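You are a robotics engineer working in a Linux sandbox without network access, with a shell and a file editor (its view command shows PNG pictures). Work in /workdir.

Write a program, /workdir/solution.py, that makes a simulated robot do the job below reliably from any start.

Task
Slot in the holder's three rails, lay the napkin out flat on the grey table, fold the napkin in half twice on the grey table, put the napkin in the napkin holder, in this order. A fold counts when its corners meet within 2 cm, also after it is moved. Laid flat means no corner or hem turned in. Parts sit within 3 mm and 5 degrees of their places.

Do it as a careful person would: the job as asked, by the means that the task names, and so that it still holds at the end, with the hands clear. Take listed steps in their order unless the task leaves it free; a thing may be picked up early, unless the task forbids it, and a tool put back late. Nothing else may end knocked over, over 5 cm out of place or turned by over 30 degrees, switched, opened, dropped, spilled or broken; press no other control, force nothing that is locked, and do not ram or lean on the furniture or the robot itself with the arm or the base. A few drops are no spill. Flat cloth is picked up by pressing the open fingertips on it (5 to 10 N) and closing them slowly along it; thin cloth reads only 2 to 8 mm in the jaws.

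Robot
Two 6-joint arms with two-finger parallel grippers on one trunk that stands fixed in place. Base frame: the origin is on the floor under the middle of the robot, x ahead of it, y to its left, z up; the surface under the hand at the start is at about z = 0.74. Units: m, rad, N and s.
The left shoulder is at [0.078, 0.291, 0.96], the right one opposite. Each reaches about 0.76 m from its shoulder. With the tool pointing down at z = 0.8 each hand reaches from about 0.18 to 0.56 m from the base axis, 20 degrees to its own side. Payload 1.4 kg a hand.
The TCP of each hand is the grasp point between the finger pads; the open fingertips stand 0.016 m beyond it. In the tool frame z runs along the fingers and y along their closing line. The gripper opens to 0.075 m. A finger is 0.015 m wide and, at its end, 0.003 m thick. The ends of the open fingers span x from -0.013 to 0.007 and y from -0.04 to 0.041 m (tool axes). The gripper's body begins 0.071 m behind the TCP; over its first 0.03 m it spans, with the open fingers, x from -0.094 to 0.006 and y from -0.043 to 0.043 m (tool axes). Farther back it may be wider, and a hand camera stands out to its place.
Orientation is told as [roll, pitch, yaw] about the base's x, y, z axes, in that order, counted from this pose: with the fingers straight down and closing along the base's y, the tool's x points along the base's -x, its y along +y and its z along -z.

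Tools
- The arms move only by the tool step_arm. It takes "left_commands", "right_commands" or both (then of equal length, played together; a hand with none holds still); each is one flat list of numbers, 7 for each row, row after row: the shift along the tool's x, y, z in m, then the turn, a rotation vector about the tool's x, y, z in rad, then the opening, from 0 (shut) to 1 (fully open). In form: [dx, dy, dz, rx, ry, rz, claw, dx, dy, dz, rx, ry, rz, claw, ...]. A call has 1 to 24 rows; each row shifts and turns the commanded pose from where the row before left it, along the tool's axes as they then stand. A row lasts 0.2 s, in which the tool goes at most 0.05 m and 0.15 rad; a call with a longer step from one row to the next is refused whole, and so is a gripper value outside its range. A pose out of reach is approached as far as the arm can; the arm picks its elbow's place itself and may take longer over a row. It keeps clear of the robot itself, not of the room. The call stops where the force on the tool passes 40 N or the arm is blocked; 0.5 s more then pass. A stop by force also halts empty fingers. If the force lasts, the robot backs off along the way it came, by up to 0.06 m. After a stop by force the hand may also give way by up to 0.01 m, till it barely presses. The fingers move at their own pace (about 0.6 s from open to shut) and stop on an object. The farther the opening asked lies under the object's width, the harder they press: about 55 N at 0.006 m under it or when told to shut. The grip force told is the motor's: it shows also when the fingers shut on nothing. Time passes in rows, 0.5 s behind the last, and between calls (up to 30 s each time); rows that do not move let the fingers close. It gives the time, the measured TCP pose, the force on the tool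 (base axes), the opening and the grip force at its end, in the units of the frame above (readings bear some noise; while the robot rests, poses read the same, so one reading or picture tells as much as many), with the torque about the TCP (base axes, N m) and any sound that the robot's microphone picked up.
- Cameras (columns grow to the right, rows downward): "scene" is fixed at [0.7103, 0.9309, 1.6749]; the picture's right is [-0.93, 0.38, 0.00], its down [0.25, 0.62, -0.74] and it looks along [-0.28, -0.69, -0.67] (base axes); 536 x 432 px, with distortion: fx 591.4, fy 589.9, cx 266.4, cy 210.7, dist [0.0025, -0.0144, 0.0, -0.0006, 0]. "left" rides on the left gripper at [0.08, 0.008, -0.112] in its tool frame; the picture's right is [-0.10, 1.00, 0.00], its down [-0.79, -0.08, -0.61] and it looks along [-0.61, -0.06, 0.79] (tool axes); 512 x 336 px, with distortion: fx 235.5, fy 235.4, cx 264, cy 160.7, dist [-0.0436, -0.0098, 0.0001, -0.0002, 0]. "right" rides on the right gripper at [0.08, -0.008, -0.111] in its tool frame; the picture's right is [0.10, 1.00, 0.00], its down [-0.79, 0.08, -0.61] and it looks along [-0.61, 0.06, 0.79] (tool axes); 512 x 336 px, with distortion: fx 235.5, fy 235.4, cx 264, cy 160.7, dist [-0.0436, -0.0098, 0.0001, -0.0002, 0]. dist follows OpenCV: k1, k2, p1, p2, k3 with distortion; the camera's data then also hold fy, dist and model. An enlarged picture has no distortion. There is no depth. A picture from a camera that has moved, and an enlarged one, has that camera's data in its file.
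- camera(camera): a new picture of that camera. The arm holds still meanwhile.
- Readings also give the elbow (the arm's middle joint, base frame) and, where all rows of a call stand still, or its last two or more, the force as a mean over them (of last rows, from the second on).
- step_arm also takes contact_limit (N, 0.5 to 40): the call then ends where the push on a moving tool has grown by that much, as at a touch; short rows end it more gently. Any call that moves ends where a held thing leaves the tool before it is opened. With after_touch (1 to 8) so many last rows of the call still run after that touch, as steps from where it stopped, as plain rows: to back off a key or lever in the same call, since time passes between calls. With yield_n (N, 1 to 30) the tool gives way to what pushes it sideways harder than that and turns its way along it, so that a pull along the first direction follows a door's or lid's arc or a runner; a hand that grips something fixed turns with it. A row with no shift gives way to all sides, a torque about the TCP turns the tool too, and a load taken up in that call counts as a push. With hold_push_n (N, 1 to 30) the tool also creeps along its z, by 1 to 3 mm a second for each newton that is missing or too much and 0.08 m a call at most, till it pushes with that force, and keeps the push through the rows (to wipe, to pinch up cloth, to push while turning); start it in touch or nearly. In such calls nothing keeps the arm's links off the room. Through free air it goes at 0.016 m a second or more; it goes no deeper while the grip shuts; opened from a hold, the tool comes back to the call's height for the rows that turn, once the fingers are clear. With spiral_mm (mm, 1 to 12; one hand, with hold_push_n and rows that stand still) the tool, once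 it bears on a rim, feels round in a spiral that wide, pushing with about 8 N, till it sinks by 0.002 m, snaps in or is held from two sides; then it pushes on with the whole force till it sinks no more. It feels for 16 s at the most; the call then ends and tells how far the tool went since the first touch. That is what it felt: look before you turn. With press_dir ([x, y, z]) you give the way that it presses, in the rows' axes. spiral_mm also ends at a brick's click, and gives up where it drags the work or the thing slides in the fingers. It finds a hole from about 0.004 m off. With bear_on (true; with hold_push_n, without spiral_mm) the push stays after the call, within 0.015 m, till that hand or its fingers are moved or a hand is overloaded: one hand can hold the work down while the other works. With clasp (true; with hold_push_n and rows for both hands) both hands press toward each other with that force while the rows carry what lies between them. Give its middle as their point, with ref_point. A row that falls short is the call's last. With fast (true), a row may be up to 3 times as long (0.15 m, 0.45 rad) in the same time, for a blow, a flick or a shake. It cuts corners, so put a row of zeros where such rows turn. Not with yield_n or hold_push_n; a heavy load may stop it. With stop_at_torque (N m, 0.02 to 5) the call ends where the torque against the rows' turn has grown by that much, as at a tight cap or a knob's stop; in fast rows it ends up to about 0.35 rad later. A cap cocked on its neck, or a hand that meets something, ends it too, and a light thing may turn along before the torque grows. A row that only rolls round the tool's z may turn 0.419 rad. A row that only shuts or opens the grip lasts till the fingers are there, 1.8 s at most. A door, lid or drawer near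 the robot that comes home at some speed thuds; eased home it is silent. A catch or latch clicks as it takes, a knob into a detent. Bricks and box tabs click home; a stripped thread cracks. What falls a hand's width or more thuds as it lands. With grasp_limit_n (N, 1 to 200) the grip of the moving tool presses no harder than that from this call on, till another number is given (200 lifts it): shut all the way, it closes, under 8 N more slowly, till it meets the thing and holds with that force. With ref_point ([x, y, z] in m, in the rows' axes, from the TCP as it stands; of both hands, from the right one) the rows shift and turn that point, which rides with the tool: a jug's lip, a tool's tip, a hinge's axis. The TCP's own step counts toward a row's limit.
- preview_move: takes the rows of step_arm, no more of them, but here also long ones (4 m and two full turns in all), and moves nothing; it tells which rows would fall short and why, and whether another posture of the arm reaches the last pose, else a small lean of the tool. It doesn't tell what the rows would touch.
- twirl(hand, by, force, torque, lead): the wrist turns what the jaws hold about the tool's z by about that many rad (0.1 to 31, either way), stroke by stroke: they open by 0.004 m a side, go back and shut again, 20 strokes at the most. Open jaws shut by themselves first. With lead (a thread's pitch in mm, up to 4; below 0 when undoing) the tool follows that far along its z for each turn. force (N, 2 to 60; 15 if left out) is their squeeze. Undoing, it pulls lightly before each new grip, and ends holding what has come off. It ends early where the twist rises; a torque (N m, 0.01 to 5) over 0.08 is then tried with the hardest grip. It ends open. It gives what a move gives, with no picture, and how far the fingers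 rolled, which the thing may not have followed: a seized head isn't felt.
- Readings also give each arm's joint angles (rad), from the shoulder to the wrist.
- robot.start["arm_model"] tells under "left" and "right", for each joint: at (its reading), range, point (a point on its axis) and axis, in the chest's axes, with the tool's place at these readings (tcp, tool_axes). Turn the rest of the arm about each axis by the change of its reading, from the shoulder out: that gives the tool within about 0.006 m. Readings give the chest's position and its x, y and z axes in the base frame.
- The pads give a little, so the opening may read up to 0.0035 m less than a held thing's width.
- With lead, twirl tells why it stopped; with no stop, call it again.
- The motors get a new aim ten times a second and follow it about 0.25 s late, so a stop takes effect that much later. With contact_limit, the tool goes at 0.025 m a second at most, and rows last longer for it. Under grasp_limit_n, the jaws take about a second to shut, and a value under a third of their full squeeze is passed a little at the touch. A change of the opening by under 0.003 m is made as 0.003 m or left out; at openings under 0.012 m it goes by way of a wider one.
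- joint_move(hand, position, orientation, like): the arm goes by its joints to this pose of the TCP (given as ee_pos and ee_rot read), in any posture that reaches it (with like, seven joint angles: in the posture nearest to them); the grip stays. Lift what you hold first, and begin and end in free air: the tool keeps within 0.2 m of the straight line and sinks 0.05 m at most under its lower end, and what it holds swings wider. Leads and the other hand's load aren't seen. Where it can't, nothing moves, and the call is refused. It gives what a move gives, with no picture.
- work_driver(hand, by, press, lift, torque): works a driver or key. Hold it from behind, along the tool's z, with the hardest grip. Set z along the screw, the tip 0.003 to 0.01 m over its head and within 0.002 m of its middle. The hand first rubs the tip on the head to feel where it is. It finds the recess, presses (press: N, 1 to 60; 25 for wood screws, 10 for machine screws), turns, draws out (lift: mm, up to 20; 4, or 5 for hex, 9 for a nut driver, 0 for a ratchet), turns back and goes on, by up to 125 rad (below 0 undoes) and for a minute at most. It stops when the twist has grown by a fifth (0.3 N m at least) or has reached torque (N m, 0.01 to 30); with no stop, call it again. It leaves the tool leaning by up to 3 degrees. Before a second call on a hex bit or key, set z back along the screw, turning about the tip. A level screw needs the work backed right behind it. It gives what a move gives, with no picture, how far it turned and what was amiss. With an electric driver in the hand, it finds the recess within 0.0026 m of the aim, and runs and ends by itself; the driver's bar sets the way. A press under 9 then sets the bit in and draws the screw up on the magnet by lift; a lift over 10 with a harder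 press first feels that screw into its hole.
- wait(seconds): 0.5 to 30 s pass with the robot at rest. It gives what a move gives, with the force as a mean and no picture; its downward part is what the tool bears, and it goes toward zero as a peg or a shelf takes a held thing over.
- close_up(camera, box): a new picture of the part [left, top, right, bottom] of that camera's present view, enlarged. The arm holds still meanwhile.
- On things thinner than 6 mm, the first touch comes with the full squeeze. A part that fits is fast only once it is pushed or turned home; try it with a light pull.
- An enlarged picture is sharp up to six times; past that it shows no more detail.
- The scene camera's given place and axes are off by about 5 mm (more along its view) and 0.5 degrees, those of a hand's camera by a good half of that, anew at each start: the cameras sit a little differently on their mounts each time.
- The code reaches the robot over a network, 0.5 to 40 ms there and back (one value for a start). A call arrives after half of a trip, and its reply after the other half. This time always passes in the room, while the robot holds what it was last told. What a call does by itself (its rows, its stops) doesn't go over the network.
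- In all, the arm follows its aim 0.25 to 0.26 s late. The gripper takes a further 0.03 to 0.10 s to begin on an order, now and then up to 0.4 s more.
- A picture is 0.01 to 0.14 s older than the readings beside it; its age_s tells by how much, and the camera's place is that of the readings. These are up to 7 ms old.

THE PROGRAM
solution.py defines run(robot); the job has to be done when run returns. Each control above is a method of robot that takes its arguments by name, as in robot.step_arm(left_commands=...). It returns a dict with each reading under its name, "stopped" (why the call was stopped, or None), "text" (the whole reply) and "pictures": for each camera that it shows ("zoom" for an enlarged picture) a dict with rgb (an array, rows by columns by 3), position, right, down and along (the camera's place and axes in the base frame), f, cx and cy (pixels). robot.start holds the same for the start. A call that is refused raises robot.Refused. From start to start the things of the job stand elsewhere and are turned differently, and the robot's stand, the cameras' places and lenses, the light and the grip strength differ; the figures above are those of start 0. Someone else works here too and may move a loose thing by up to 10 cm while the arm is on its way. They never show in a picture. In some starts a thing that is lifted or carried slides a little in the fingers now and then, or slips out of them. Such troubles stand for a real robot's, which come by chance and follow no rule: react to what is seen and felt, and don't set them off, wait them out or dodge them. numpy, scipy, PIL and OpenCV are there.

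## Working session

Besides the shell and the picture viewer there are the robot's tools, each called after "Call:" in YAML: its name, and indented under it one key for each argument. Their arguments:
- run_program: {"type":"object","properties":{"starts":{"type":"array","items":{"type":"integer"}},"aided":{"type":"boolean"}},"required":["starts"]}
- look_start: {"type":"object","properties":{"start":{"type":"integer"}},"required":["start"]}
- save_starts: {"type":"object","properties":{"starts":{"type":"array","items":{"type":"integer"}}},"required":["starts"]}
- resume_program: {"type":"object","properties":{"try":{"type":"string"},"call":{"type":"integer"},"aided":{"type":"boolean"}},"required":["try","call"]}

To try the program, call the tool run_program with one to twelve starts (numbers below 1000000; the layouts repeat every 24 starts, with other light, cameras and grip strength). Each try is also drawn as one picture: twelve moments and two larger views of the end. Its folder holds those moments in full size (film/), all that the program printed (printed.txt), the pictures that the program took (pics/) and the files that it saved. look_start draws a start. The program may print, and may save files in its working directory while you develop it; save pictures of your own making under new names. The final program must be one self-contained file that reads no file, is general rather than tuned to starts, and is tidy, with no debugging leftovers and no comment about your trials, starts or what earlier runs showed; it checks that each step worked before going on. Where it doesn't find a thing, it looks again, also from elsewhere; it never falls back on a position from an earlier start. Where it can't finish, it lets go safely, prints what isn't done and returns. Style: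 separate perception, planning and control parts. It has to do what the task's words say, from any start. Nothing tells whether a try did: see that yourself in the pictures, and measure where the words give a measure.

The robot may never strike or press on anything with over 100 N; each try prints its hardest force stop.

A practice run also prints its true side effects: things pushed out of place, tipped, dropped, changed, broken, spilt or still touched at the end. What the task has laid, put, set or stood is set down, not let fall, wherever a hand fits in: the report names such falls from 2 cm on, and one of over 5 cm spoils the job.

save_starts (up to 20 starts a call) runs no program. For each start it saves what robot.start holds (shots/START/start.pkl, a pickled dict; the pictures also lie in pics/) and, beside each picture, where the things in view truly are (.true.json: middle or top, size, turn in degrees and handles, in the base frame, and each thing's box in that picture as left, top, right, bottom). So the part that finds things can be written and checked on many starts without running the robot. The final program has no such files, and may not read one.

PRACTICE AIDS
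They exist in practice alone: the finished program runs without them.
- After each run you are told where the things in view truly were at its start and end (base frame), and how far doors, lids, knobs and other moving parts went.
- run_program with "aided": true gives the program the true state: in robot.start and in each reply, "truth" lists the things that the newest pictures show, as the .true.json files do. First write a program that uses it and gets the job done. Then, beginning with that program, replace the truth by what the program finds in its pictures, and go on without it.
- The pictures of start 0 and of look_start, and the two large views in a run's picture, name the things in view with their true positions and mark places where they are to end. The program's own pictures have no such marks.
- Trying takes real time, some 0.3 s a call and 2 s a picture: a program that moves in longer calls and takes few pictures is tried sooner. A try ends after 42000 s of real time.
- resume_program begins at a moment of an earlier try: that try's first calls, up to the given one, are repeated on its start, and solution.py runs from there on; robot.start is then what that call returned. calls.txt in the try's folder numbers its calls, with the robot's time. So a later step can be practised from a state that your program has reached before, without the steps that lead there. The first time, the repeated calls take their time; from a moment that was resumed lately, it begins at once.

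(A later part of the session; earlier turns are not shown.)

```bash
cd /workdir && ls && ls parts && wc -l parts/* && cat parts/p74*
```

```text
an1.py
an10.py
an11.py
an12.py
an13.py
an14.py
an15.py
an16.py
an2.py
an3.py
an4.py
an5.py
an6.py
an7.py
an8.py
an9.py
av.py
big.py
build.py
coll.pkl
crop.py
ds.pkl
ds.py
ds1.log
ds1.pkl
ds2.pkl
ds3.pkl
dv.py
e.py
e1.py
e2.py
e3.py
ed.py
err.pkl
err2.pkl
exp.py
exp_comb.py
exp_full.py
exp_turn.py
expc.py
f1.py
f2.py
fc.py
fl.sh
fz.py
gr.py
grid.py
hm.py
lg.sh
lib.py
ly.py
lying.pkl
mock.py
mock2.py
none.py
parts
parts_039
parts_043
parts_049
parts_050
parts_061
parts_072
parts_076
parts_078
parts_082
parts_090
parts_094
parts_101
parts_102
parts_104
parts_110
parts_111
parts_113
parts_114
pics
pin.py
plan.py
pv.py
q1.py
q2.py
q3.py
q4.py
rt.py
runs
rv.py
sheet.py
shots
solution.py
st.py
start0
sv.py
t1.py
t10.py
t11.py
t12.py
t13.py
t14.py
t15.py
t16.py
t17.py
t18.py
t19.py
t2.py
t20.py
t21.py
t22.py
t23.py
t24.py
t25.py
t26.py
t27.py
t28.py
t29.py
t3.py
t30.py
t31.py
t32.py
t33.py
t4.py
t40.py
t41.py
t42.py
t43.py
t44.py
t45.py
t46.py
t47.py
t48.py
t49.py
t5.py
t51.py
t52.py
t53.py
t54.py
t6.py
t60.py
t61.py
t62.py
t63.py
t64.py
t65.py
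t66.py
t67.py
t68.py
t69.py
t7.py
t70.py
t71.py
t72.py
t73.py
t74.py
t75.py
t76.py
t77.py
t78.py
t79.py
t8.py
t80.py
t81.py
t9.py
tl.sh
v.py
view
zc.py
base0.py
dev.py
p00_head.py
p05_dev.py
p10_geometry.py
p20_view.py
p22_holder.py
p24_calibration.py
p26_rails.py
p30_napkin.py
p32_sheet.py
p34_hems.py
p40_kin.py
p42_poses.py
p44_grips.py
p45_folds.py
p46_slots.py
p60_control.py
p70_job.py
p72_cloth.py
p74_spread.py
p76_rails.py
p78_fold.py
p90_run.py
    18 parts/base0.py
    93 parts/dev.py
    35 parts/p00_head.py
    66 parts/p05_dev.py
    95 parts/p10_geometry.py
   192 parts/p20_view.py
   103 parts/p22_holder.py
    93 parts/p24_calibration.py
   116 parts/p26_rails.py
   114 parts/p30_napkin.py
    76 parts/p32_sheet.py
    74 parts/p34_hems.py
   108 parts/p40_kin.py
   132 parts/p42_poses.py
   247 parts/p44_grips.py
   112 parts/p45_folds.py
   103 parts/p46_slots.py
   246 parts/p60_control.py
   210 parts/p70_job.py
   158 parts/p72_cloth.py
   271 parts/p74_spread.py
   241 parts/p76_rails.py
   265 parts/p78_fold.py
    47 parts/p90_run.py
  3215 total


class Spreader:
    """Lays the napkin out flat: takes two corners, lets it hang from them and draws it down on the table.

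    The pinched hem lands turned in. It is slid over the table's edge, where it falls open, and drawn back."""

    HANG, FREE = 0.32, NAPKIN_SIDE - Grip.CREST - 0.031
    ACROSS = direction(np.pi / 2)
    TRIANGLE = ((0.285, HANG, 0.5), (0.365, 0.28, 0.8), (0.245, 0.21, 0.6), (0.165, 0.16, 0.3), (0.08, 0.08, -0.1), (0.0, 0.012, -0.5))
    CATCH = np.array([0.45, -0.15, TABLE_Z + 0.18])
    ROUNDS = 50

    def __init__(self, bench):
        self.bench, self.rig, self.hands = bench, bench.rig, ClothHands(bench)
        self.shun, self.slides, self.combs, self.turns = [], 0, 0, 0

    def lay_flat(self, folded=False, anew=False):
        """Gives the napkin as a sheet, once it lies flat. folded tells that it lies in layers; anew, it is taken up in any case."""
        bench, best, stale = self.bench, 0.3 * folded, 0
        self.shun, self.combs, self.turns = [], 2, 0
        for number in range(self.ROUNDS):
            sheet = None if anew and number == 0 else bench.see_sheet(Pose(self.middle), SPREAD)
            if sheet is not None and sheet.is_neat(SPREAD):
                checkpoint(bench, f'flat_{DEV["calls"]}'); log('FLAT')  #DEV
                return Sheet(sheet.frame, SPREAD)
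            DEV['tag'] = f'survey{number}'  #DEV
            napkin = bench.find_napkin(self.middle)
            checkpoint(bench, f'round_{DEV["calls"]}')  #DEV
            share = napkin.area / NAPKIN_SIDE ** 2
            log(f'AREA {share:.2f}')  #DEV
            if self.take_out(napkin, number) or self.comb(napkin) or share > 0.85 and self.turn(sheet):
                continue
            if best > 0 and share < 0.6 or stale > (2 if best < 0.88 else 6):
                self.unfurl(napkin)
                best, stale = 0.3, 0
            elif self.take_hem(napkin):
                best, stale = (share, 0) if share > best + 0.04 else (best, stale + 1)
            for arm in self.hands.holding():
                log('TOW')  #DEV
                self.tow(arm)
        raise Halt("the napkin is not laid out flat")

    def take_out(self, napkin, number):
        """Tows a napkin that lies in the holder out onto the table. Tells whether it lay there."""
        bench, arm, holder = self.bench, self.rig.left, self.bench.holder
        if np.abs(holder.inverse() @ napkin.centre)[:2].max() > BASE_HALF - 0.02:
            return False
        spot = np.clip(holder.inverse() @ napkin.spots(direction(-2.36 + 1.2 * np.sin(2 * number)))[0], -0.065, 0.065)
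        raised = pinch_pose(arm, holder @ at_height(spot, POST_TOP), heading(outward(arm, holder.p)), 0.8, holder)[0]
        log('TAKEOUT', spot, raised is not None)  #DEV
        if raised is None:
            return False
        pose = raised.shifted((BASE_TOP - POST_TOP) * UP)
        bench.rest([self.rig.right])
        bench.travel({arm: hovering(pose)}, Grip.NARROW)
        if not self.hands.pinch({arm: pose}, Grip.NARROW + 0.01 * (number % 2)):
            self.rig.go(arm, arm.goal.shifted(0.14 * UP), speed=0.02, free=False)
            self.tow(arm)
        return True

    def comb(self, napkin):
        """Opens the hem of a napkin that was just laid, or draws in what then still hangs over the edge. Tells whether it did."""
        comb, strokes = Comb(self.bench.arms, napkin, self.bench.holder), None
        if comb.spread and self.combs == 0:
            strokes = comb.push_and_pull(self.middle)
        elif comb.spread and self.combs == 1 and comb.nears.min() < comb.edge + 0.005:
            strokes = [comb.pull(self.middle)]
        self.combs += 1
        if not strokes or not all(strokes):
            return False
        self.hands.press_along(*strokes)
        return True

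    def turn(self, sheet):
        """Gives a spread sheet a quarter turn that brings a flap toward the table's edge, to be opened there. Tells whether it did.

        A flap that has been over the edge is folded upward: then the far hem is to be taken, which turns the sheet over."""
        if sheet is None:
            return False
        flaps = sheet.frame.inverse() @ sheet.ragged(SPREAD)
        far = flaps[flaps[:, 0] > -0.1]
        if abs(self.turns) == 3 or len(far) == 0 and sheet.has_size(SPREAD):
            self.shun += [(sheet.at(-1, side), 4.0) for side in (-1, 1)]
            log('FLIP')  #DEV
            return False
        way = np.sign(self.turns) or (-1 if far[:, 1].sum() < 0 else 1)
        frames = [sheet.frame, flat_pose(self.middle - 0.04 * self.ACROSS, way * np.pi / 4), flat_pose(self.middle, way * 1.65)]
        strokes = plan_turn(self.bench.arms, frames, self.bench.holder)
        log('TURN', way, bool(strokes))  #DEV
        if strokes:
            self.hands.press_along(*strokes)
            self.turns, self.combs = self.turns + way, 0
        return bool(strokes)

    @property
    def near(self):
        """How far ahead the near hem is to lie, for the left hand to reach the far one."""
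        x, y, _ = self.bench.holder.p
        return max(np.interp(y, (0.15, 0.2), (0.22, 0.245)), x - TABLE_BEFORE + 0.008)

    @property
    def last(self):
        """How far ahead the hands end when they lay the napkin down."""
        return max(self.bench.holder.p[0] - TABLE_BEFORE + 0.035, NEAREST_X)

    @property
    def middle(self):
        return self.place(self.near + NAPKIN_SIDE / 2, 0.0)

    def place(self, x, height, width=NAPKIN_SIDE):
        """The middle of a hem that lies across the table, beside the holder."""
        return np.array([x, min(self.bench.holder.p[1] - BASE_HALF - 0.04, 0.04) - max(width, NAPKIN_SIDE) / 2, TABLE_Z + height])

    def aim(self, grips):
        """Hovers over the grips and finds their tips again from close by. Tells whether the cloth is still there."""
        self.bench.travel({grip.arm: hovering(grip.pose) for grip in grips}, JAW_TRAVEL)
        DEV['tag'] = 'hover'  #DEV
        for grip in grips:
            sight = Sight(self.rig.look(grip.arm.name))
            region = np.linalg.norm(TABLE_CHART.points(TABLE_Z) - grip.point, axis=-1) < 0.06
            near = [corner for corner in sight.corners(region)
                    if norm(corner.point - grip.corner.point) < 0.04 and corner.inward @ grip.corner.inward > 0.6]
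            corner = min(near, key=lambda c: c.flaw + 50 * norm(c.point - grip.corner.point), default=None)
            if corner is not None and corner.flaw < 3.5:
                log('  re-aim', grip.arm.name, ((corner.point - grip.corner.point) * 1000).round(), f'{grip.corner.flaw:.1f} -> {corner.flaw:.1f}')  #DEV
                corner.flaw = min(corner.flaw, grip.corner.flaw)
                grip.corner = corner
            if not grip.place(sight.cloth | ~sight.known & region, self.bench.holder):
                return False
        return True

    def take(self, grips):
        """Pinches the cloth at the grips. Gives those that hold it."""
        empty = grips
        for tilt in (0.0, 0.02, -0.02):
            if not empty or not self.aim(empty):
                break
            arms = self.hands.pinch({grip.arm: tilted(grip.pose, tilt) for grip in empty}, grips[0].opening,
                                    [grip.arm for grip in empty if grip.corner.flaw < 1.8])
            empty = [grip for grip in empty if grip.arm in arms]
        if empty: log('TAKE failed')  #DEV
        self.shun += [(grip.corner.point, 1.5) for grip in empty]
        return [grip for grip in grips if grip not in empty]

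    def tow(self, arm):
        """Lets the napkin hang from one hand and lays it down across the table."""
        first, last = self.place(0.42, self.HANG) + 0.1 * self.ACROSS, self.place(0.42, 0.015) - 0.2 * self.ACROSS
        if arm is self.rig.left:
            first[1], last[1] = max(last[1], -0.22), first[1] + 0.03
        yaw = np.clip(tool_yaw(arm.goal), *np.sort([-1.6 * arm.side, 0.6 * arm.side]))
        self.rig.go(arm, arm.goal.shifted(max(0.0, TABLE_Z + 0.1 - arm.tip[2]) * UP))
        self.bench.rest([self.rig.other(arm)])
        self.bench.travel({arm: carry_pose(first, yaw)})
        self.rig.go(arm, carry_pose(last, yaw), speed=0.03)
        self.hands.let_go([arm], 0.04)

    def hang(self, yaws, top):
        """Lifts both hands and turns them to these yaws, till the hem hangs across at top. Draws it taut, and gives that span."""
        rig, hands = self.rig, self.hands
        begin = {arm: tool_yaw(arm.goal) for arm in yaws}
        line, middle = rig.left.tip - rig.right.tip, at_height((rig.left.tip + rig.right.tip) / 2, TABLE_Z + 0.12)
        span = min(norm(line) - 0.005, 0.33)
        rig.move({arm: Way(arm.goal.shifted(0.08 * UP)) for arm in yaws},
                 *[hands.abreast({arm: begin[arm] + part * (yaws[arm] - begin[arm]) for arm in yaws}, middle + part * (top - middle),
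                                 direction(heading(line) + part * wrap(np.pi / 2 - heading(line))), span + part * max(0.0, 0.18 - span))
                   for part in (0.25, 0.5, 0.75, 1.0)], speed=0.03)
        span = hands.stretch(yaws, top, self.ACROSS, max(span, 0.18), 0.4)
        zoom(rig, 'z-hang', top - 0.15 * UP, 0.2); log(f'HANG span {span:.3f} yaws {np.round(list(yaws.values()), 2)}')  #DEV
        return span

    def draw_down(self, yaws, span, stations):
        """Takes both hands through stations: how far before their last one, how high, and the tilt. Tells whether they keep the napkin."""
        if len(self.hands.holding()) == 2:
            self.rig.move(*[self.hands.abreast(yaws, self.place(self.last + x, height, span + 0.025), self.ACROSS, span, tilt)
                            for x, height, tilt in stations], speed=0.025, free=False)
        return len(self.hands.holding()) == 2

    def lay(self, yaws):
        """Hangs the napkin up between the hands, draws it down on the table toward the robot, and lets go of it."""
        self.shun, self.combs, self.turns = [], 0, 0
        span = self.hang(yaws, self.place(self.last + 0.285, self.HANG))
        descent = np.linspace((self.FREE - 0.03, self.FREE - 0.015, 0.56), (0.0, 0.012, -0.5), 5)
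        if self.draw_down(yaws, span, [(0.365, self.FREE + 0.04, 0.8), (0.365, self.FREE + 0.02, 0.8), *descent]):
            self.hands.let_go(list(yaws))

    def take_hem(self, napkin):
        """Takes the napkin up by the likeliest hem and lays it down again. False if it has only slid that hem nearer."""
        bench, holder = self.bench, self.bench.holder
        hems = likely_hems(napkin, self.shun)
        cost, grips = choose_grips(napkin, hems, bench.arms, holder)
        log('  hems', [(round(c, 1), a.point[:2].round(2).tolist(), b.point[:2].round(2).tolist()) for c, a, b in hems[:3]], round(cost, 1))  #DEV
        if hems and cost > hems[0][0] + 1.2 and self.slides < 2:
            motion = bring_within_reach(napkin, *hems[0][1:], holder)
            if self.hands.slide(napkin.spots(unit(motion @ napkin.centre - napkin.centre)), motion):
                self.shun, self.slides = [(motion @ place, cost) for place, cost in self.shun], self.slides + 1
                return False
        if grips: log('GRIPS', [(g.corner.point[:2].round(3).tolist(), round(g.corner.flaw, 1), round(float(g.cost), 2)) for g in grips], f"toward{'f' * bool(np.cross(grips[1].point - grips[0].point, napkin.centre - grips[0].point)[2] < 0)}{'*' * hold_hem(grips)}:{corner_ids(grips)}")  #DEV
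        held, self.slides = self.take(grips), 0
        if len(held) == 2:
            self.lay({grip.arm: grip.yaw for grip in held})
        elif held:
            self.hands.unpinch([held[0].arm], Grip.WIDE)
        return True

    def unfurl(self, napkin):
        """Gets hold of a hem however the napkin lies, and lays it down by that.

        Whatever it hangs from, its lowest point is a corner. Held up by both, its lowest point is a corner next to that one."""
        bench, holder, (left, right) = self.bench, self.bench.holder, self.bench.arms
        grips = choose_tip(napkin, right, holder, self.shun) or choose_tip(napkin, left, holder, self.shun)
        if not grips:
            raise Halt("the napkin lies out of reach")
        log('GRIPS', [(g.corner.point[:2].round(3).tolist(), round(g.corner.flaw, 1), round(float(g.cost), 2)) for g in grips], f"U:{corner_ids(grips)}")  #DEV
        bench.rest([self.rig.other(grips[0].arm)])
        if not self.take(grips) or grips[0].arm is left:
            return
        self.shun, yaws = [], {arm: -arm.side * np.pi / 2 for arm in bench.arms}
        if not self.catch(left, right) or not self.draw_down(yaws, norm(left.tip - right.tip) - 0.03, self.TRIANGLE):
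            return
        self.hands.let_go([right])
        middle = self.place(self.last + 0.17, 0.0) - 0.06 * self.ACROSS
        bench.travel({right: view_pose(right, middle, 1.2, 0.33, 0.4) or rest_pose(right)}, JAW_TRAVEL)
        DEV['tag'] = 'apex'  #DEV
        napkin = Napkin([Sight(self.rig.look(right.name))], bench.keep_out)
        grips = choose_apex(napkin, right, left.tip, holder) if napkin.found else []
        log('APEX', f"{np.linalg.norm(corners_true() - left.tip, axis=1).argmin() if corners_true() is not None else ''}{corner_ids(grips)}")  #DEV
        if self.take(grips):
            self.lay(yaws | {right: grips[0].yaw})
        else:
            bench.rest([right])
            self.hands.let_go([left])

    def catch(self, arm, giver):
        """The giver holds the napkin high and turns it till its lowest tip shows edge on. Tells whether the arm then takes that tip."""
        rig, top, yaw = self.rig, self.CATCH + 0.37 * UP, heading(outward(arm, self.CATCH))

        def sighting(pose, line):
            rig.go(arm, pose, JAW_TRAVEL, speed=0.025)
            DEV['tag'] = 'low'  #DEV
            view = rig.look(arm.name)
            return view.pose.p, *(hanging_tip(view, line) or (None, np.inf))

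        rig.go(giver, giver.goal.shifted(0.1 * UP))
        self.bench.travel({giver: dangling(giver, top, 0.0)})
        self.bench.travel({arm: pointing(self.CATCH, yaw, 0.14)})
        for number, roll in enumerate((0.0, 0.0, 0.7, 1.4, -0.7, -1.4, -0.35, 0.35, 1.05, 0.0, -1.05)):
            rig.go(giver, dangling(giver, top, roll), speed=0.02)
            if giver not in self.hands.holding():
                break
            eye, point, width = sighting(pointing(self.CATCH, yaw, 0.14), top)
            rise = -0.1 if point is None else self.CATCH[2] - point[2]
            log(f'  tip roll {roll} length {top[2] - self.CATCH[2] + rise:.3f} rise {rise:.3f} width {width:.3f}')  #DEV
            top[2] = np.clip(top[2] + rise, self.CATCH[2] + 0.15, self.CATCH[2] + 0.44)
            if abs(rise) > 0.045 or width > 0.022 + 0.0015 * number:
                continue
            second_eye, second, _ = sighting(pointing(self.CATCH, yaw - 0.6, 0.14), top)
            aim = point if second is None else crossing((eye, second_eye), (point, second))
            if norm(aim - self.CATCH) > 0.13:
                continue
            way = heading(aim - eye)
            near = sighting(pointing(aim, way, 0.06, 1.5), aim)[1]
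            aim = near if near is not None and norm(near - aim) < 0.04 else aim
            rig.go(arm, pointing(aim, way, -0.02, 1.5), 0.06, speed=0.015, settle=0.005)
            DEV['tag'] = 'low-in'; rig.look(arm.name)  #DEV
            rig.move({arm: Way(pointing(aim, way, -0.021, 1.5), 0.0)}, {arm: Way()}, speed=0.009, free=False)
            DEV['tag'] = 'low-shut'; rig.look(arm.name); log('CATCH', round(arm.width * 1000, 1), corners_true() is not None and sorted(((arm.pose.inverse() @ corners_true() - FINGERTIP) * 1000).round().astype(int).tolist(), key=norm)[:2])  #DEV
            if self.hands.HOLDS < arm.width < 0.005:
                return True
            rig.move({arm: Way(opening=0.06)}, {arm: Way(pointing(aim, way, 0.06, 1.5))}, speed=0.025)
        return False
```

```bash
cd /workdir && cat parts/p44* && cat exp.py && cat st.py
```

```text
# =============================================================================
# Planning: where to take the napkin
# =============================================================================

class Grip:
    """A pinch of cloth next to a tip of its outline. It raises a pleat along the hem that runs most nearly toward `toward`.

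    Wide jaws take all layers, narrow ones often just the uppermost."""

    WIDE, NARROW, CREST = 0.068, 0.046, 0.046

    def __init__(self, arm, corner, toward, opening):
        self.arm, self.corner, self.toward, self.opening = arm, corner, toward, opening
        self.pose, self.cost = None, np.inf

    @property
    def point(self):
        return self.pose @ FINGERTIP

    @property
    def at_corner(self):
        return self.corner.flaw < 2.6

    @property
    def hem(self):
        return max(self.corner.hems, key=lambda hem: hem @ self.toward) if self.at_corner else self.toward

    def plan(self, cloth, holder, lean=0.0):
        """Finds how the hand can stand at the tip, and where. Tells whether it can."""
        point = at_height(self.corner.point + 0.06 * self.corner.inward - 0.028 * self.hem, TABLE_Z)
        self.pose, self.cost = pinch_pose(self.arm, point, heading(self.hem), 1.6, holder, lean)
        if self.cost > 0.6:
            pose, cost = pinch_pose(self.arm, point, heading(-self.hem), 0.55, holder, -lean)
            if cost + 0.3 < self.cost:
                self.pose, self.cost = pose, cost + 0.3
        return self.pose is not None and self.place(cloth, holder)

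    def place(self, cloth, holder, margin=0.006):
        """Shifts the pinch to the place nearest to the tip that has both fingers on the cloth. Tells whether there is one."""
        tip, closing = self.corner.point, self.pose.R[:, 1]
        inset = self.CREST - margin if self.at_corner else self.opening / 2 + 0.003
        pads = np.array([side * inset * closing + s * unit(np.cross(closing, UP)) for side in (-1, 1) for s in (-0.006, 0.006)])
        shifts = Chart((-0.07, -0.07), (0.07, 0.07), 0.002).points(0.0).reshape(-1, 3)
        depth = ndimage.distance_transform_edt(cloth) * TABLE_CHART.cell
        index = TABLE_CHART.index((tip + shifts)[:, None] + pads)
        fits = ndimage.map_coordinates(depth, np.moveaxis(index, -1, 0), order=1).min(axis=1) > margin
        fits &= np.abs(holder.inverse() @ ((tip + shifts)[:, None] + pads))[..., :2].max(axis=-1).min(axis=1) > BASE_HALF + 0.012
        fits &= ((tip + shifts)[:, None] + pads)[..., 0].min(axis=1) > holder.p[0] - TABLE_BEFORE + 0.005
        if not fits.any():
            return False
        point = at_height(tip + shifts[fits][np.linalg.norm(shifts[fits], axis=1).argmin()], TABLE_Z)
        pose = tip_pose(point, self.pose.R)
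        if not can_pinch(self.arm, pose, holder):
            pose = pinch_pose(self.arm, point, tool_yaw(pose), 0.27, holder)[0]
        self.pose = self.pose if pose is None else pose
        return pose is not None


def backed_off(pose, back=0.09):
    return pose.shifted(-back * pose.R[:, 2])


def hovering(pose):
    return pose.shifted(0.08 * UP)


def grip_choices(napkin):
    """The corner-like tips, and the outermost points all round."""
    choices = [corner for corner in napkin.corners if corner.flaw < 3.5]
    for angle in np.arange(0, 2 * np.pi, np.pi / 8):
        tip = napkin.points[(napkin.points @ direction(angle)).argmax()]
        if all(norm(tip - other.point) > 0.03 for other in choices):
            inward = unit(napkin.points[np.linalg.norm(napkin.points - tip, axis=1) < 0.04].mean(axis=0) - tip)
            choices.append(Corner(tip, inward, (rot(0.7 * UP) @ inward, rot(-0.7 * UP) @ inward), 4.5))
    return choices


def hem_side(napkin, one, two):
    """The direction, square to the line between two tips, in which less cloth lies beyond it, and how far that reaches."""
    normal = unit(np.cross(two.point - one.point, UP))
    return min(((sign * normal, ((napkin.points - one.point) @ (sign * normal)).max()) for sign in (1, -1)), key=lambda side: side[1])


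def tip_cost(corner, shun):
    """Small for a tip that looks like one of the napkin's own corners. shun lists places, each with a cost of its own."""
    return 2.25 * np.log(np.clip(corner.flaw, 0.8, 4.5)) + sum(cost for place, cost in shun if norm(corner.point - place) < 0.06)


def likely_hems(napkin, shun):
    """Pairs of tips, the left one first, each with a cost that is small if they may well be the corners of one hem."""
    pairs, share = [], napkin.area / NAPKIN_SIDE ** 2
    for one, two in itertools.combinations(sorted(grip_choices(napkin), key=lambda corner: -corner.point[1]), 2):
        spare = norm(two.point - one.point) - NAPKIN_SIDE
        if spare > -0.18:
            cost = share * (47 * hem_side(napkin, one, two)[1] + 36 * max(0.0, -spare)) + 66 * np.clip(spare - 0.01, 0.0, 0.1)
            pairs.append((cost + tip_cost(one, shun) + tip_cost(two, shun) + 3 * share * unit(two.point - one.point)[1], one, two))
    return sorted(pairs, key=lambda pair: pair[0])


def choose_grips(napkin, hems, arms, holder):
    """The cost of the likeliest of these hems that the hands reach, and a grip for each hand on it, or no grips."""
    best = (np.inf, [])
    for cost, one, two in hems[:12]:
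        line, outer = unit(two.point - one.point), hem_side(napkin, one, two)[0]
        if cost > best[0] or line[1] > -0.1:
            continue
        grips = [Grip(arm, corner, unit(arm.side * line + 0.35 * outer * (corner.flaw < 2.6)), Grip.WIDE) for arm, corner in zip(arms, (one, two))]
        for lean in (0.0, 0.3, 0.6):
            if not all(grip.plan(napkin.mask, holder, lean) for grip in grips):
                break
            if clearance({grip.arm: grip.pose for grip in grips}) > 0.035:
                best = min(best, (cost + sum(2 * max(0.0, grip.cost - 0.4) for grip in grips), grips), key=lambda pair: pair[0])
                break
    return best


def bring_within_reach(napkin, one, two, holder):
    """The motion of the napkin on the table that sets these two tips abreast before the hands, beside the holder."""
    turn = Pose().turned(np.clip(wrap(np.pi / 2 - heading(one.point - two.point)), -0.8, 0.8) * UP, napkin.centre)
    tips, points = turn @ np.array([one.point, two.point]), turn @ napkin.points
    ahead = max(np.clip(tips[:, 0].mean(), 0.32, 0.47) - tips[:, 0].mean(), holder.p[0] - TABLE_BEFORE - 0.03 - points[:, 0].min())
    aside = min(-0.06 - tips[:, 1].mean(), holder.p[1] - BASE_HALF - 0.03 - points[:, 1].max())
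    return turn.shifted([ahead, aside, 0.0])


def stroke(arm, spot, motion, yaws, holder):
    """The arm's poses that take a spot on the table along with a motion, from the first of these yaws that it can. Or None."""
    frames = [Pose(spot).toward(motion @ Pose(spot), part) for part in (0.0, 0.33, 0.67, 1.0)]
    for yaw in yaws:
        poses = [pinch_pose(arm, frame.p, yaw + frame.yaw, 0.0, holder, np.interp(frame.p[0], (0.29, 0.39), (-0.4, 0.0)))[0]
                 for frame in frames]
        if None not in poses:
            return poses
    return None


def plan_slide(arms, spots, motion, holder):
    """One arm's stroke that takes one of these spots along with a motion. None if no arm can."""
    for spot in spots:
        middle = (2 * spot + motion @ spot) / 3
        for arm in sorted(arms, key=lambda arm: norm(spot + motion @ spot - 2 * arm.chain.base)):
            yaws = heading(outward(arm, middle)) - motion.yaw / 2 + np.array([0.0, 0.5, -0.5, 1.0, -1.0, 1.5, -1.5])
            poses = stroke(arm, spot, motion, yaws, holder)
            if poses:
                return {arm: poses}
    return None


def plan_turn(arms, frames, holder):
    """Strokes of both hands that take the spread napkin from each of these frames to the next. None if the arms can't."""
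    strokes = []
    for begin, end in zip(frames, frames[1:]):
        motion = end @ begin.inverse()
        for across in np.pi / 2 - motion.yaw / 2 + np.array([0.0, 0.3, -0.3, 0.6, 0.9]):
            both = {arm: stroke(arm, begin.p + 0.115 * arm.side * direction(across), motion,
                                -motion.yaw / 2 - arm.side * np.array([0.3, 0.6, 0.0, 0.9]), holder) for arm in arms}
            if all(both.values()) and min(clearance(dict(zip(both, poses))) for poses in zip(*both.values())) > 0.03:
                strokes.append(both)
                break
        else:
            return None
    return strokes


class Comb:
    """Strokes of both hands that push a spread napkin's near hem over the table's edge, and pull it back by the far one.

    ends has, for each hand, the near and the far end of the cloth in its lane."""

    INSET = 0.045

    def __init__(self, arms, napkin, holder):
        self.holder, self.edge = holder, holder.p[0] - TABLE_BEFORE
        x, y, _ = napkin.points.T
        self.ends = {}
        for arm in arms:
            lane = napkin.centre[1] + np.clip(np.ptp(y[np.abs(x - napkin.centre[0]) < 0.004]) / 2 - 0.065, 0.075, 0.095) * arm.side
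            tracks = [x[np.abs(y - lane - finger) < 0.004] for finger in (-0.03, 0.03)]
            if min(map(len, tracks)) > 0:
                ends = max(map(min, tracks)), min(map(max, tracks))
                self.ends[arm] = np.array([[end, lane, TABLE_Z] for end in ends])
        self.nears, self.fars = np.array([ends[:, 0] for ends in self.ends.values()]).reshape(-1, 2).T
        self.spread = len(self.ends) == 2 and (self.fars - self.nears).min() > 0.19

    def both(self, spots, motion):
        strokes = {arm: stroke(arm, spot, motion, -arm.side * np.array([0.0, 0.3, 0.6]), self.holder) for arm, spot in spots.items()}
        return strokes if all(strokes.values()) else None

    def push_and_pull(self, middle):
        """Both strokes, or None if the arms can't make them. The first comes back till most of the cloth lies on the table."""
        tuck = NAPKIN_SIDE - (self.fars - self.nears).min()
        way = min(self.nears.max() + np.clip(tuck + 0.035, 0.085, 0.125), self.fars.min() - 0.125) - self.edge
        pushed = min(way, self.fars.min() - self.edge - 0.185)
        spots = {arm: np.array([max(self.edge + 0.018, 0.2) + way, *ends[0, 1:]]) for arm, ends in self.ends.items()}
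        out, back = (self.both(spots, Pose([-length, 0.0, 0.0])) for length in (way, pushed))
        pull = self.pull(middle, pushed, (way - pushed) / 3)
        log('COMB', (self.nears * 1000).round(), (self.fars * 1000).round(), f'edge {self.edge:.3f} way {way:.3f} {pushed:.3f}', bool(out), bool(pull))  #DEV
        return [{arm: out[arm] + back[arm][-1:] for arm in out}, pull] if out and back and pull else None

    def pull(self, middle, pushed=0.0, deeper=0.0):
        """The stroke that squares the far hem, and draws the napkin as near to this middle as the arms can. Or None."""
        inset = self.INSET + deeper
        spots = {arm: ends[1] - [pushed + inset, 0.0, 0.0] for arm, ends in self.ends.items()}
        left, right = spots.values()
        line = flat_pose((left + right) / 2, np.clip(heading(left - right) - np.pi / 2, -0.2, 0.2))
        for short in (-0.02, 0.0, 0.02, 0.04):
            strokes = self.both(spots, Pose(middle + [NAPKIN_SIDE / 2 - inset - short, 0.0, 0.0]) @ line.inverse())
            if strokes:
                log('PULL', short, round(line.yaw, 2))  #DEV
                return strokes
        return None


def choose_tip(napkin, arm, holder, shun):
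    """A grip on the likeliest corner that the arm reaches, in a list that is empty if there is none."""
    for corner in sorted(grip_choices(napkin), key=lambda corner: tip_cost(corner, shun)):
        grip = Grip(arm, corner, outward(arm, corner.point), Grip.NARROW)
        if grip.plan(napkin.mask, holder):
            return [grip]
    return []


def choose_apex(napkin, arm, held, holder):
    """A grip on the tip that lies a hem's length from the held corner, in a list that is empty if there is none."""
    def spare(corner):
        return abs(norm((corner.point - held)[:2]) - NAPKIN_SIDE + 0.025)

    tips = [corner for corner in grip_choices(napkin) if spare(corner) < 0.12 and corner.point[0] > held[0] + 0.1]
    for corner in sorted(tips, key=lambda corner: tip_cost(corner, []) + 30 * (spare(corner) - corner.point[0])):
        grip = Grip(arm, corner, unit(at_height(held - corner.point, 0.0)), Grip.NARROW)
        if grip.plan(napkin.mask, holder):
            return [grip]
    return []


def dangling(arm, tip, roll):
    """A pose with the fingertips at this high point, rolled by so much, that leans no more than the arm needs."""
    way = outward(arm, tip)
    poses = [tip_pose(tip, tool_axes(heading(way) + roll, lean * way)) for lean in np.arange(0.0, 1.9, 0.1)]
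    return next((more for pose, more in zip(poses, poses[1:]) if can_hold(arm, pose)), poses[-1])


def pointing(point, yaw, back, lean=1.3):
    """A nearly level hand that points at this point from so far back, its fingers side by side."""
    return carry_pose(point - back * direction(yaw), yaw, lean)
@guarded
def run(robot):
    robot=Counted(robot); DEV['limit']=1900; DEV['truth']=robot.start.get('truth')
    b=Bench(robot); b.find_holder(); S=Spreader(b); F=Folder(b); misses=0
    for attempt in range(6):
        sheet=F.halve(S.lay_flat(folded=True,anew=misses==2))
        misses = 0 if sheet else misses % 2 + 1
        log('FOLD1', bool(sheet)); sheet and checkpoint(b, f'half_{DEV["calls"]}')
        sheet = sheet and F.quarter(sheet)
        if not misses: log('FOLD2', bool(sheet))
        F.hands.put_down()
import sys,glob,re
for d in sorted(glob.glob('runs/'+sys.argv[1])):
    out=[]; real=''
    for l in open(d+'/log.txt'):
        if l.startswith('    t='): real=l.split()[1][5:]
        elif l.startswith('NAPKIN check'): out.append(' >'+re.search(r'open (\S+)',l)[1][1:]+' |')
        elif l.startswith('NAPKIN z-let'): out.append(' let'+re.search(r'open (\S+)',l)[1][1:])
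        elif l.startswith('GRIPS'): out.append(' '+l.split()[-1].replace('away','A').replace('toward','T'))
        elif l.startswith(('TOW','SHORT','TAKE','FIX','SLIDE','COMB','FLAT')): out.append(' '+l.split()[0]+('@'+real)*l.startswith('FLAT'))
        elif l.startswith(('CATCH','APEX')): out.append(' '+l[0].lower()+''.join(l.split()[1:2]))
        elif l.startswith('GAP '): out.append(' '+l.split()[1][0]+l.split()[2]+'/'+l.split()[-1])
        elif l.startswith('FOLD {'): out.append(' pinch'+'L'*('left' in l)+'R'*('right' in l))
        elif l.startswith(('FOLD1','FOLD2','PUT','DONE','HALT','FOLD no','ERROR','watchdog')): out.append(' '+re.sub(r'\.? +',' ',l.strip())[:50])
        elif 'TEXT' in l and 'left the tool' not in l:
            w=' !'+('body' if 'body' in l else 'other' if 'other arm' in l else 'blocked' if 'blocked' in l else 'force' if 'force' in l else 'sound' if 'sound' in l or 'thud' in l else 'joint')
            if out[-1:]!=[w]: out.append(w)
    print(d.split('start')[-1]+':',''.join(out),f'[{real}]')
```

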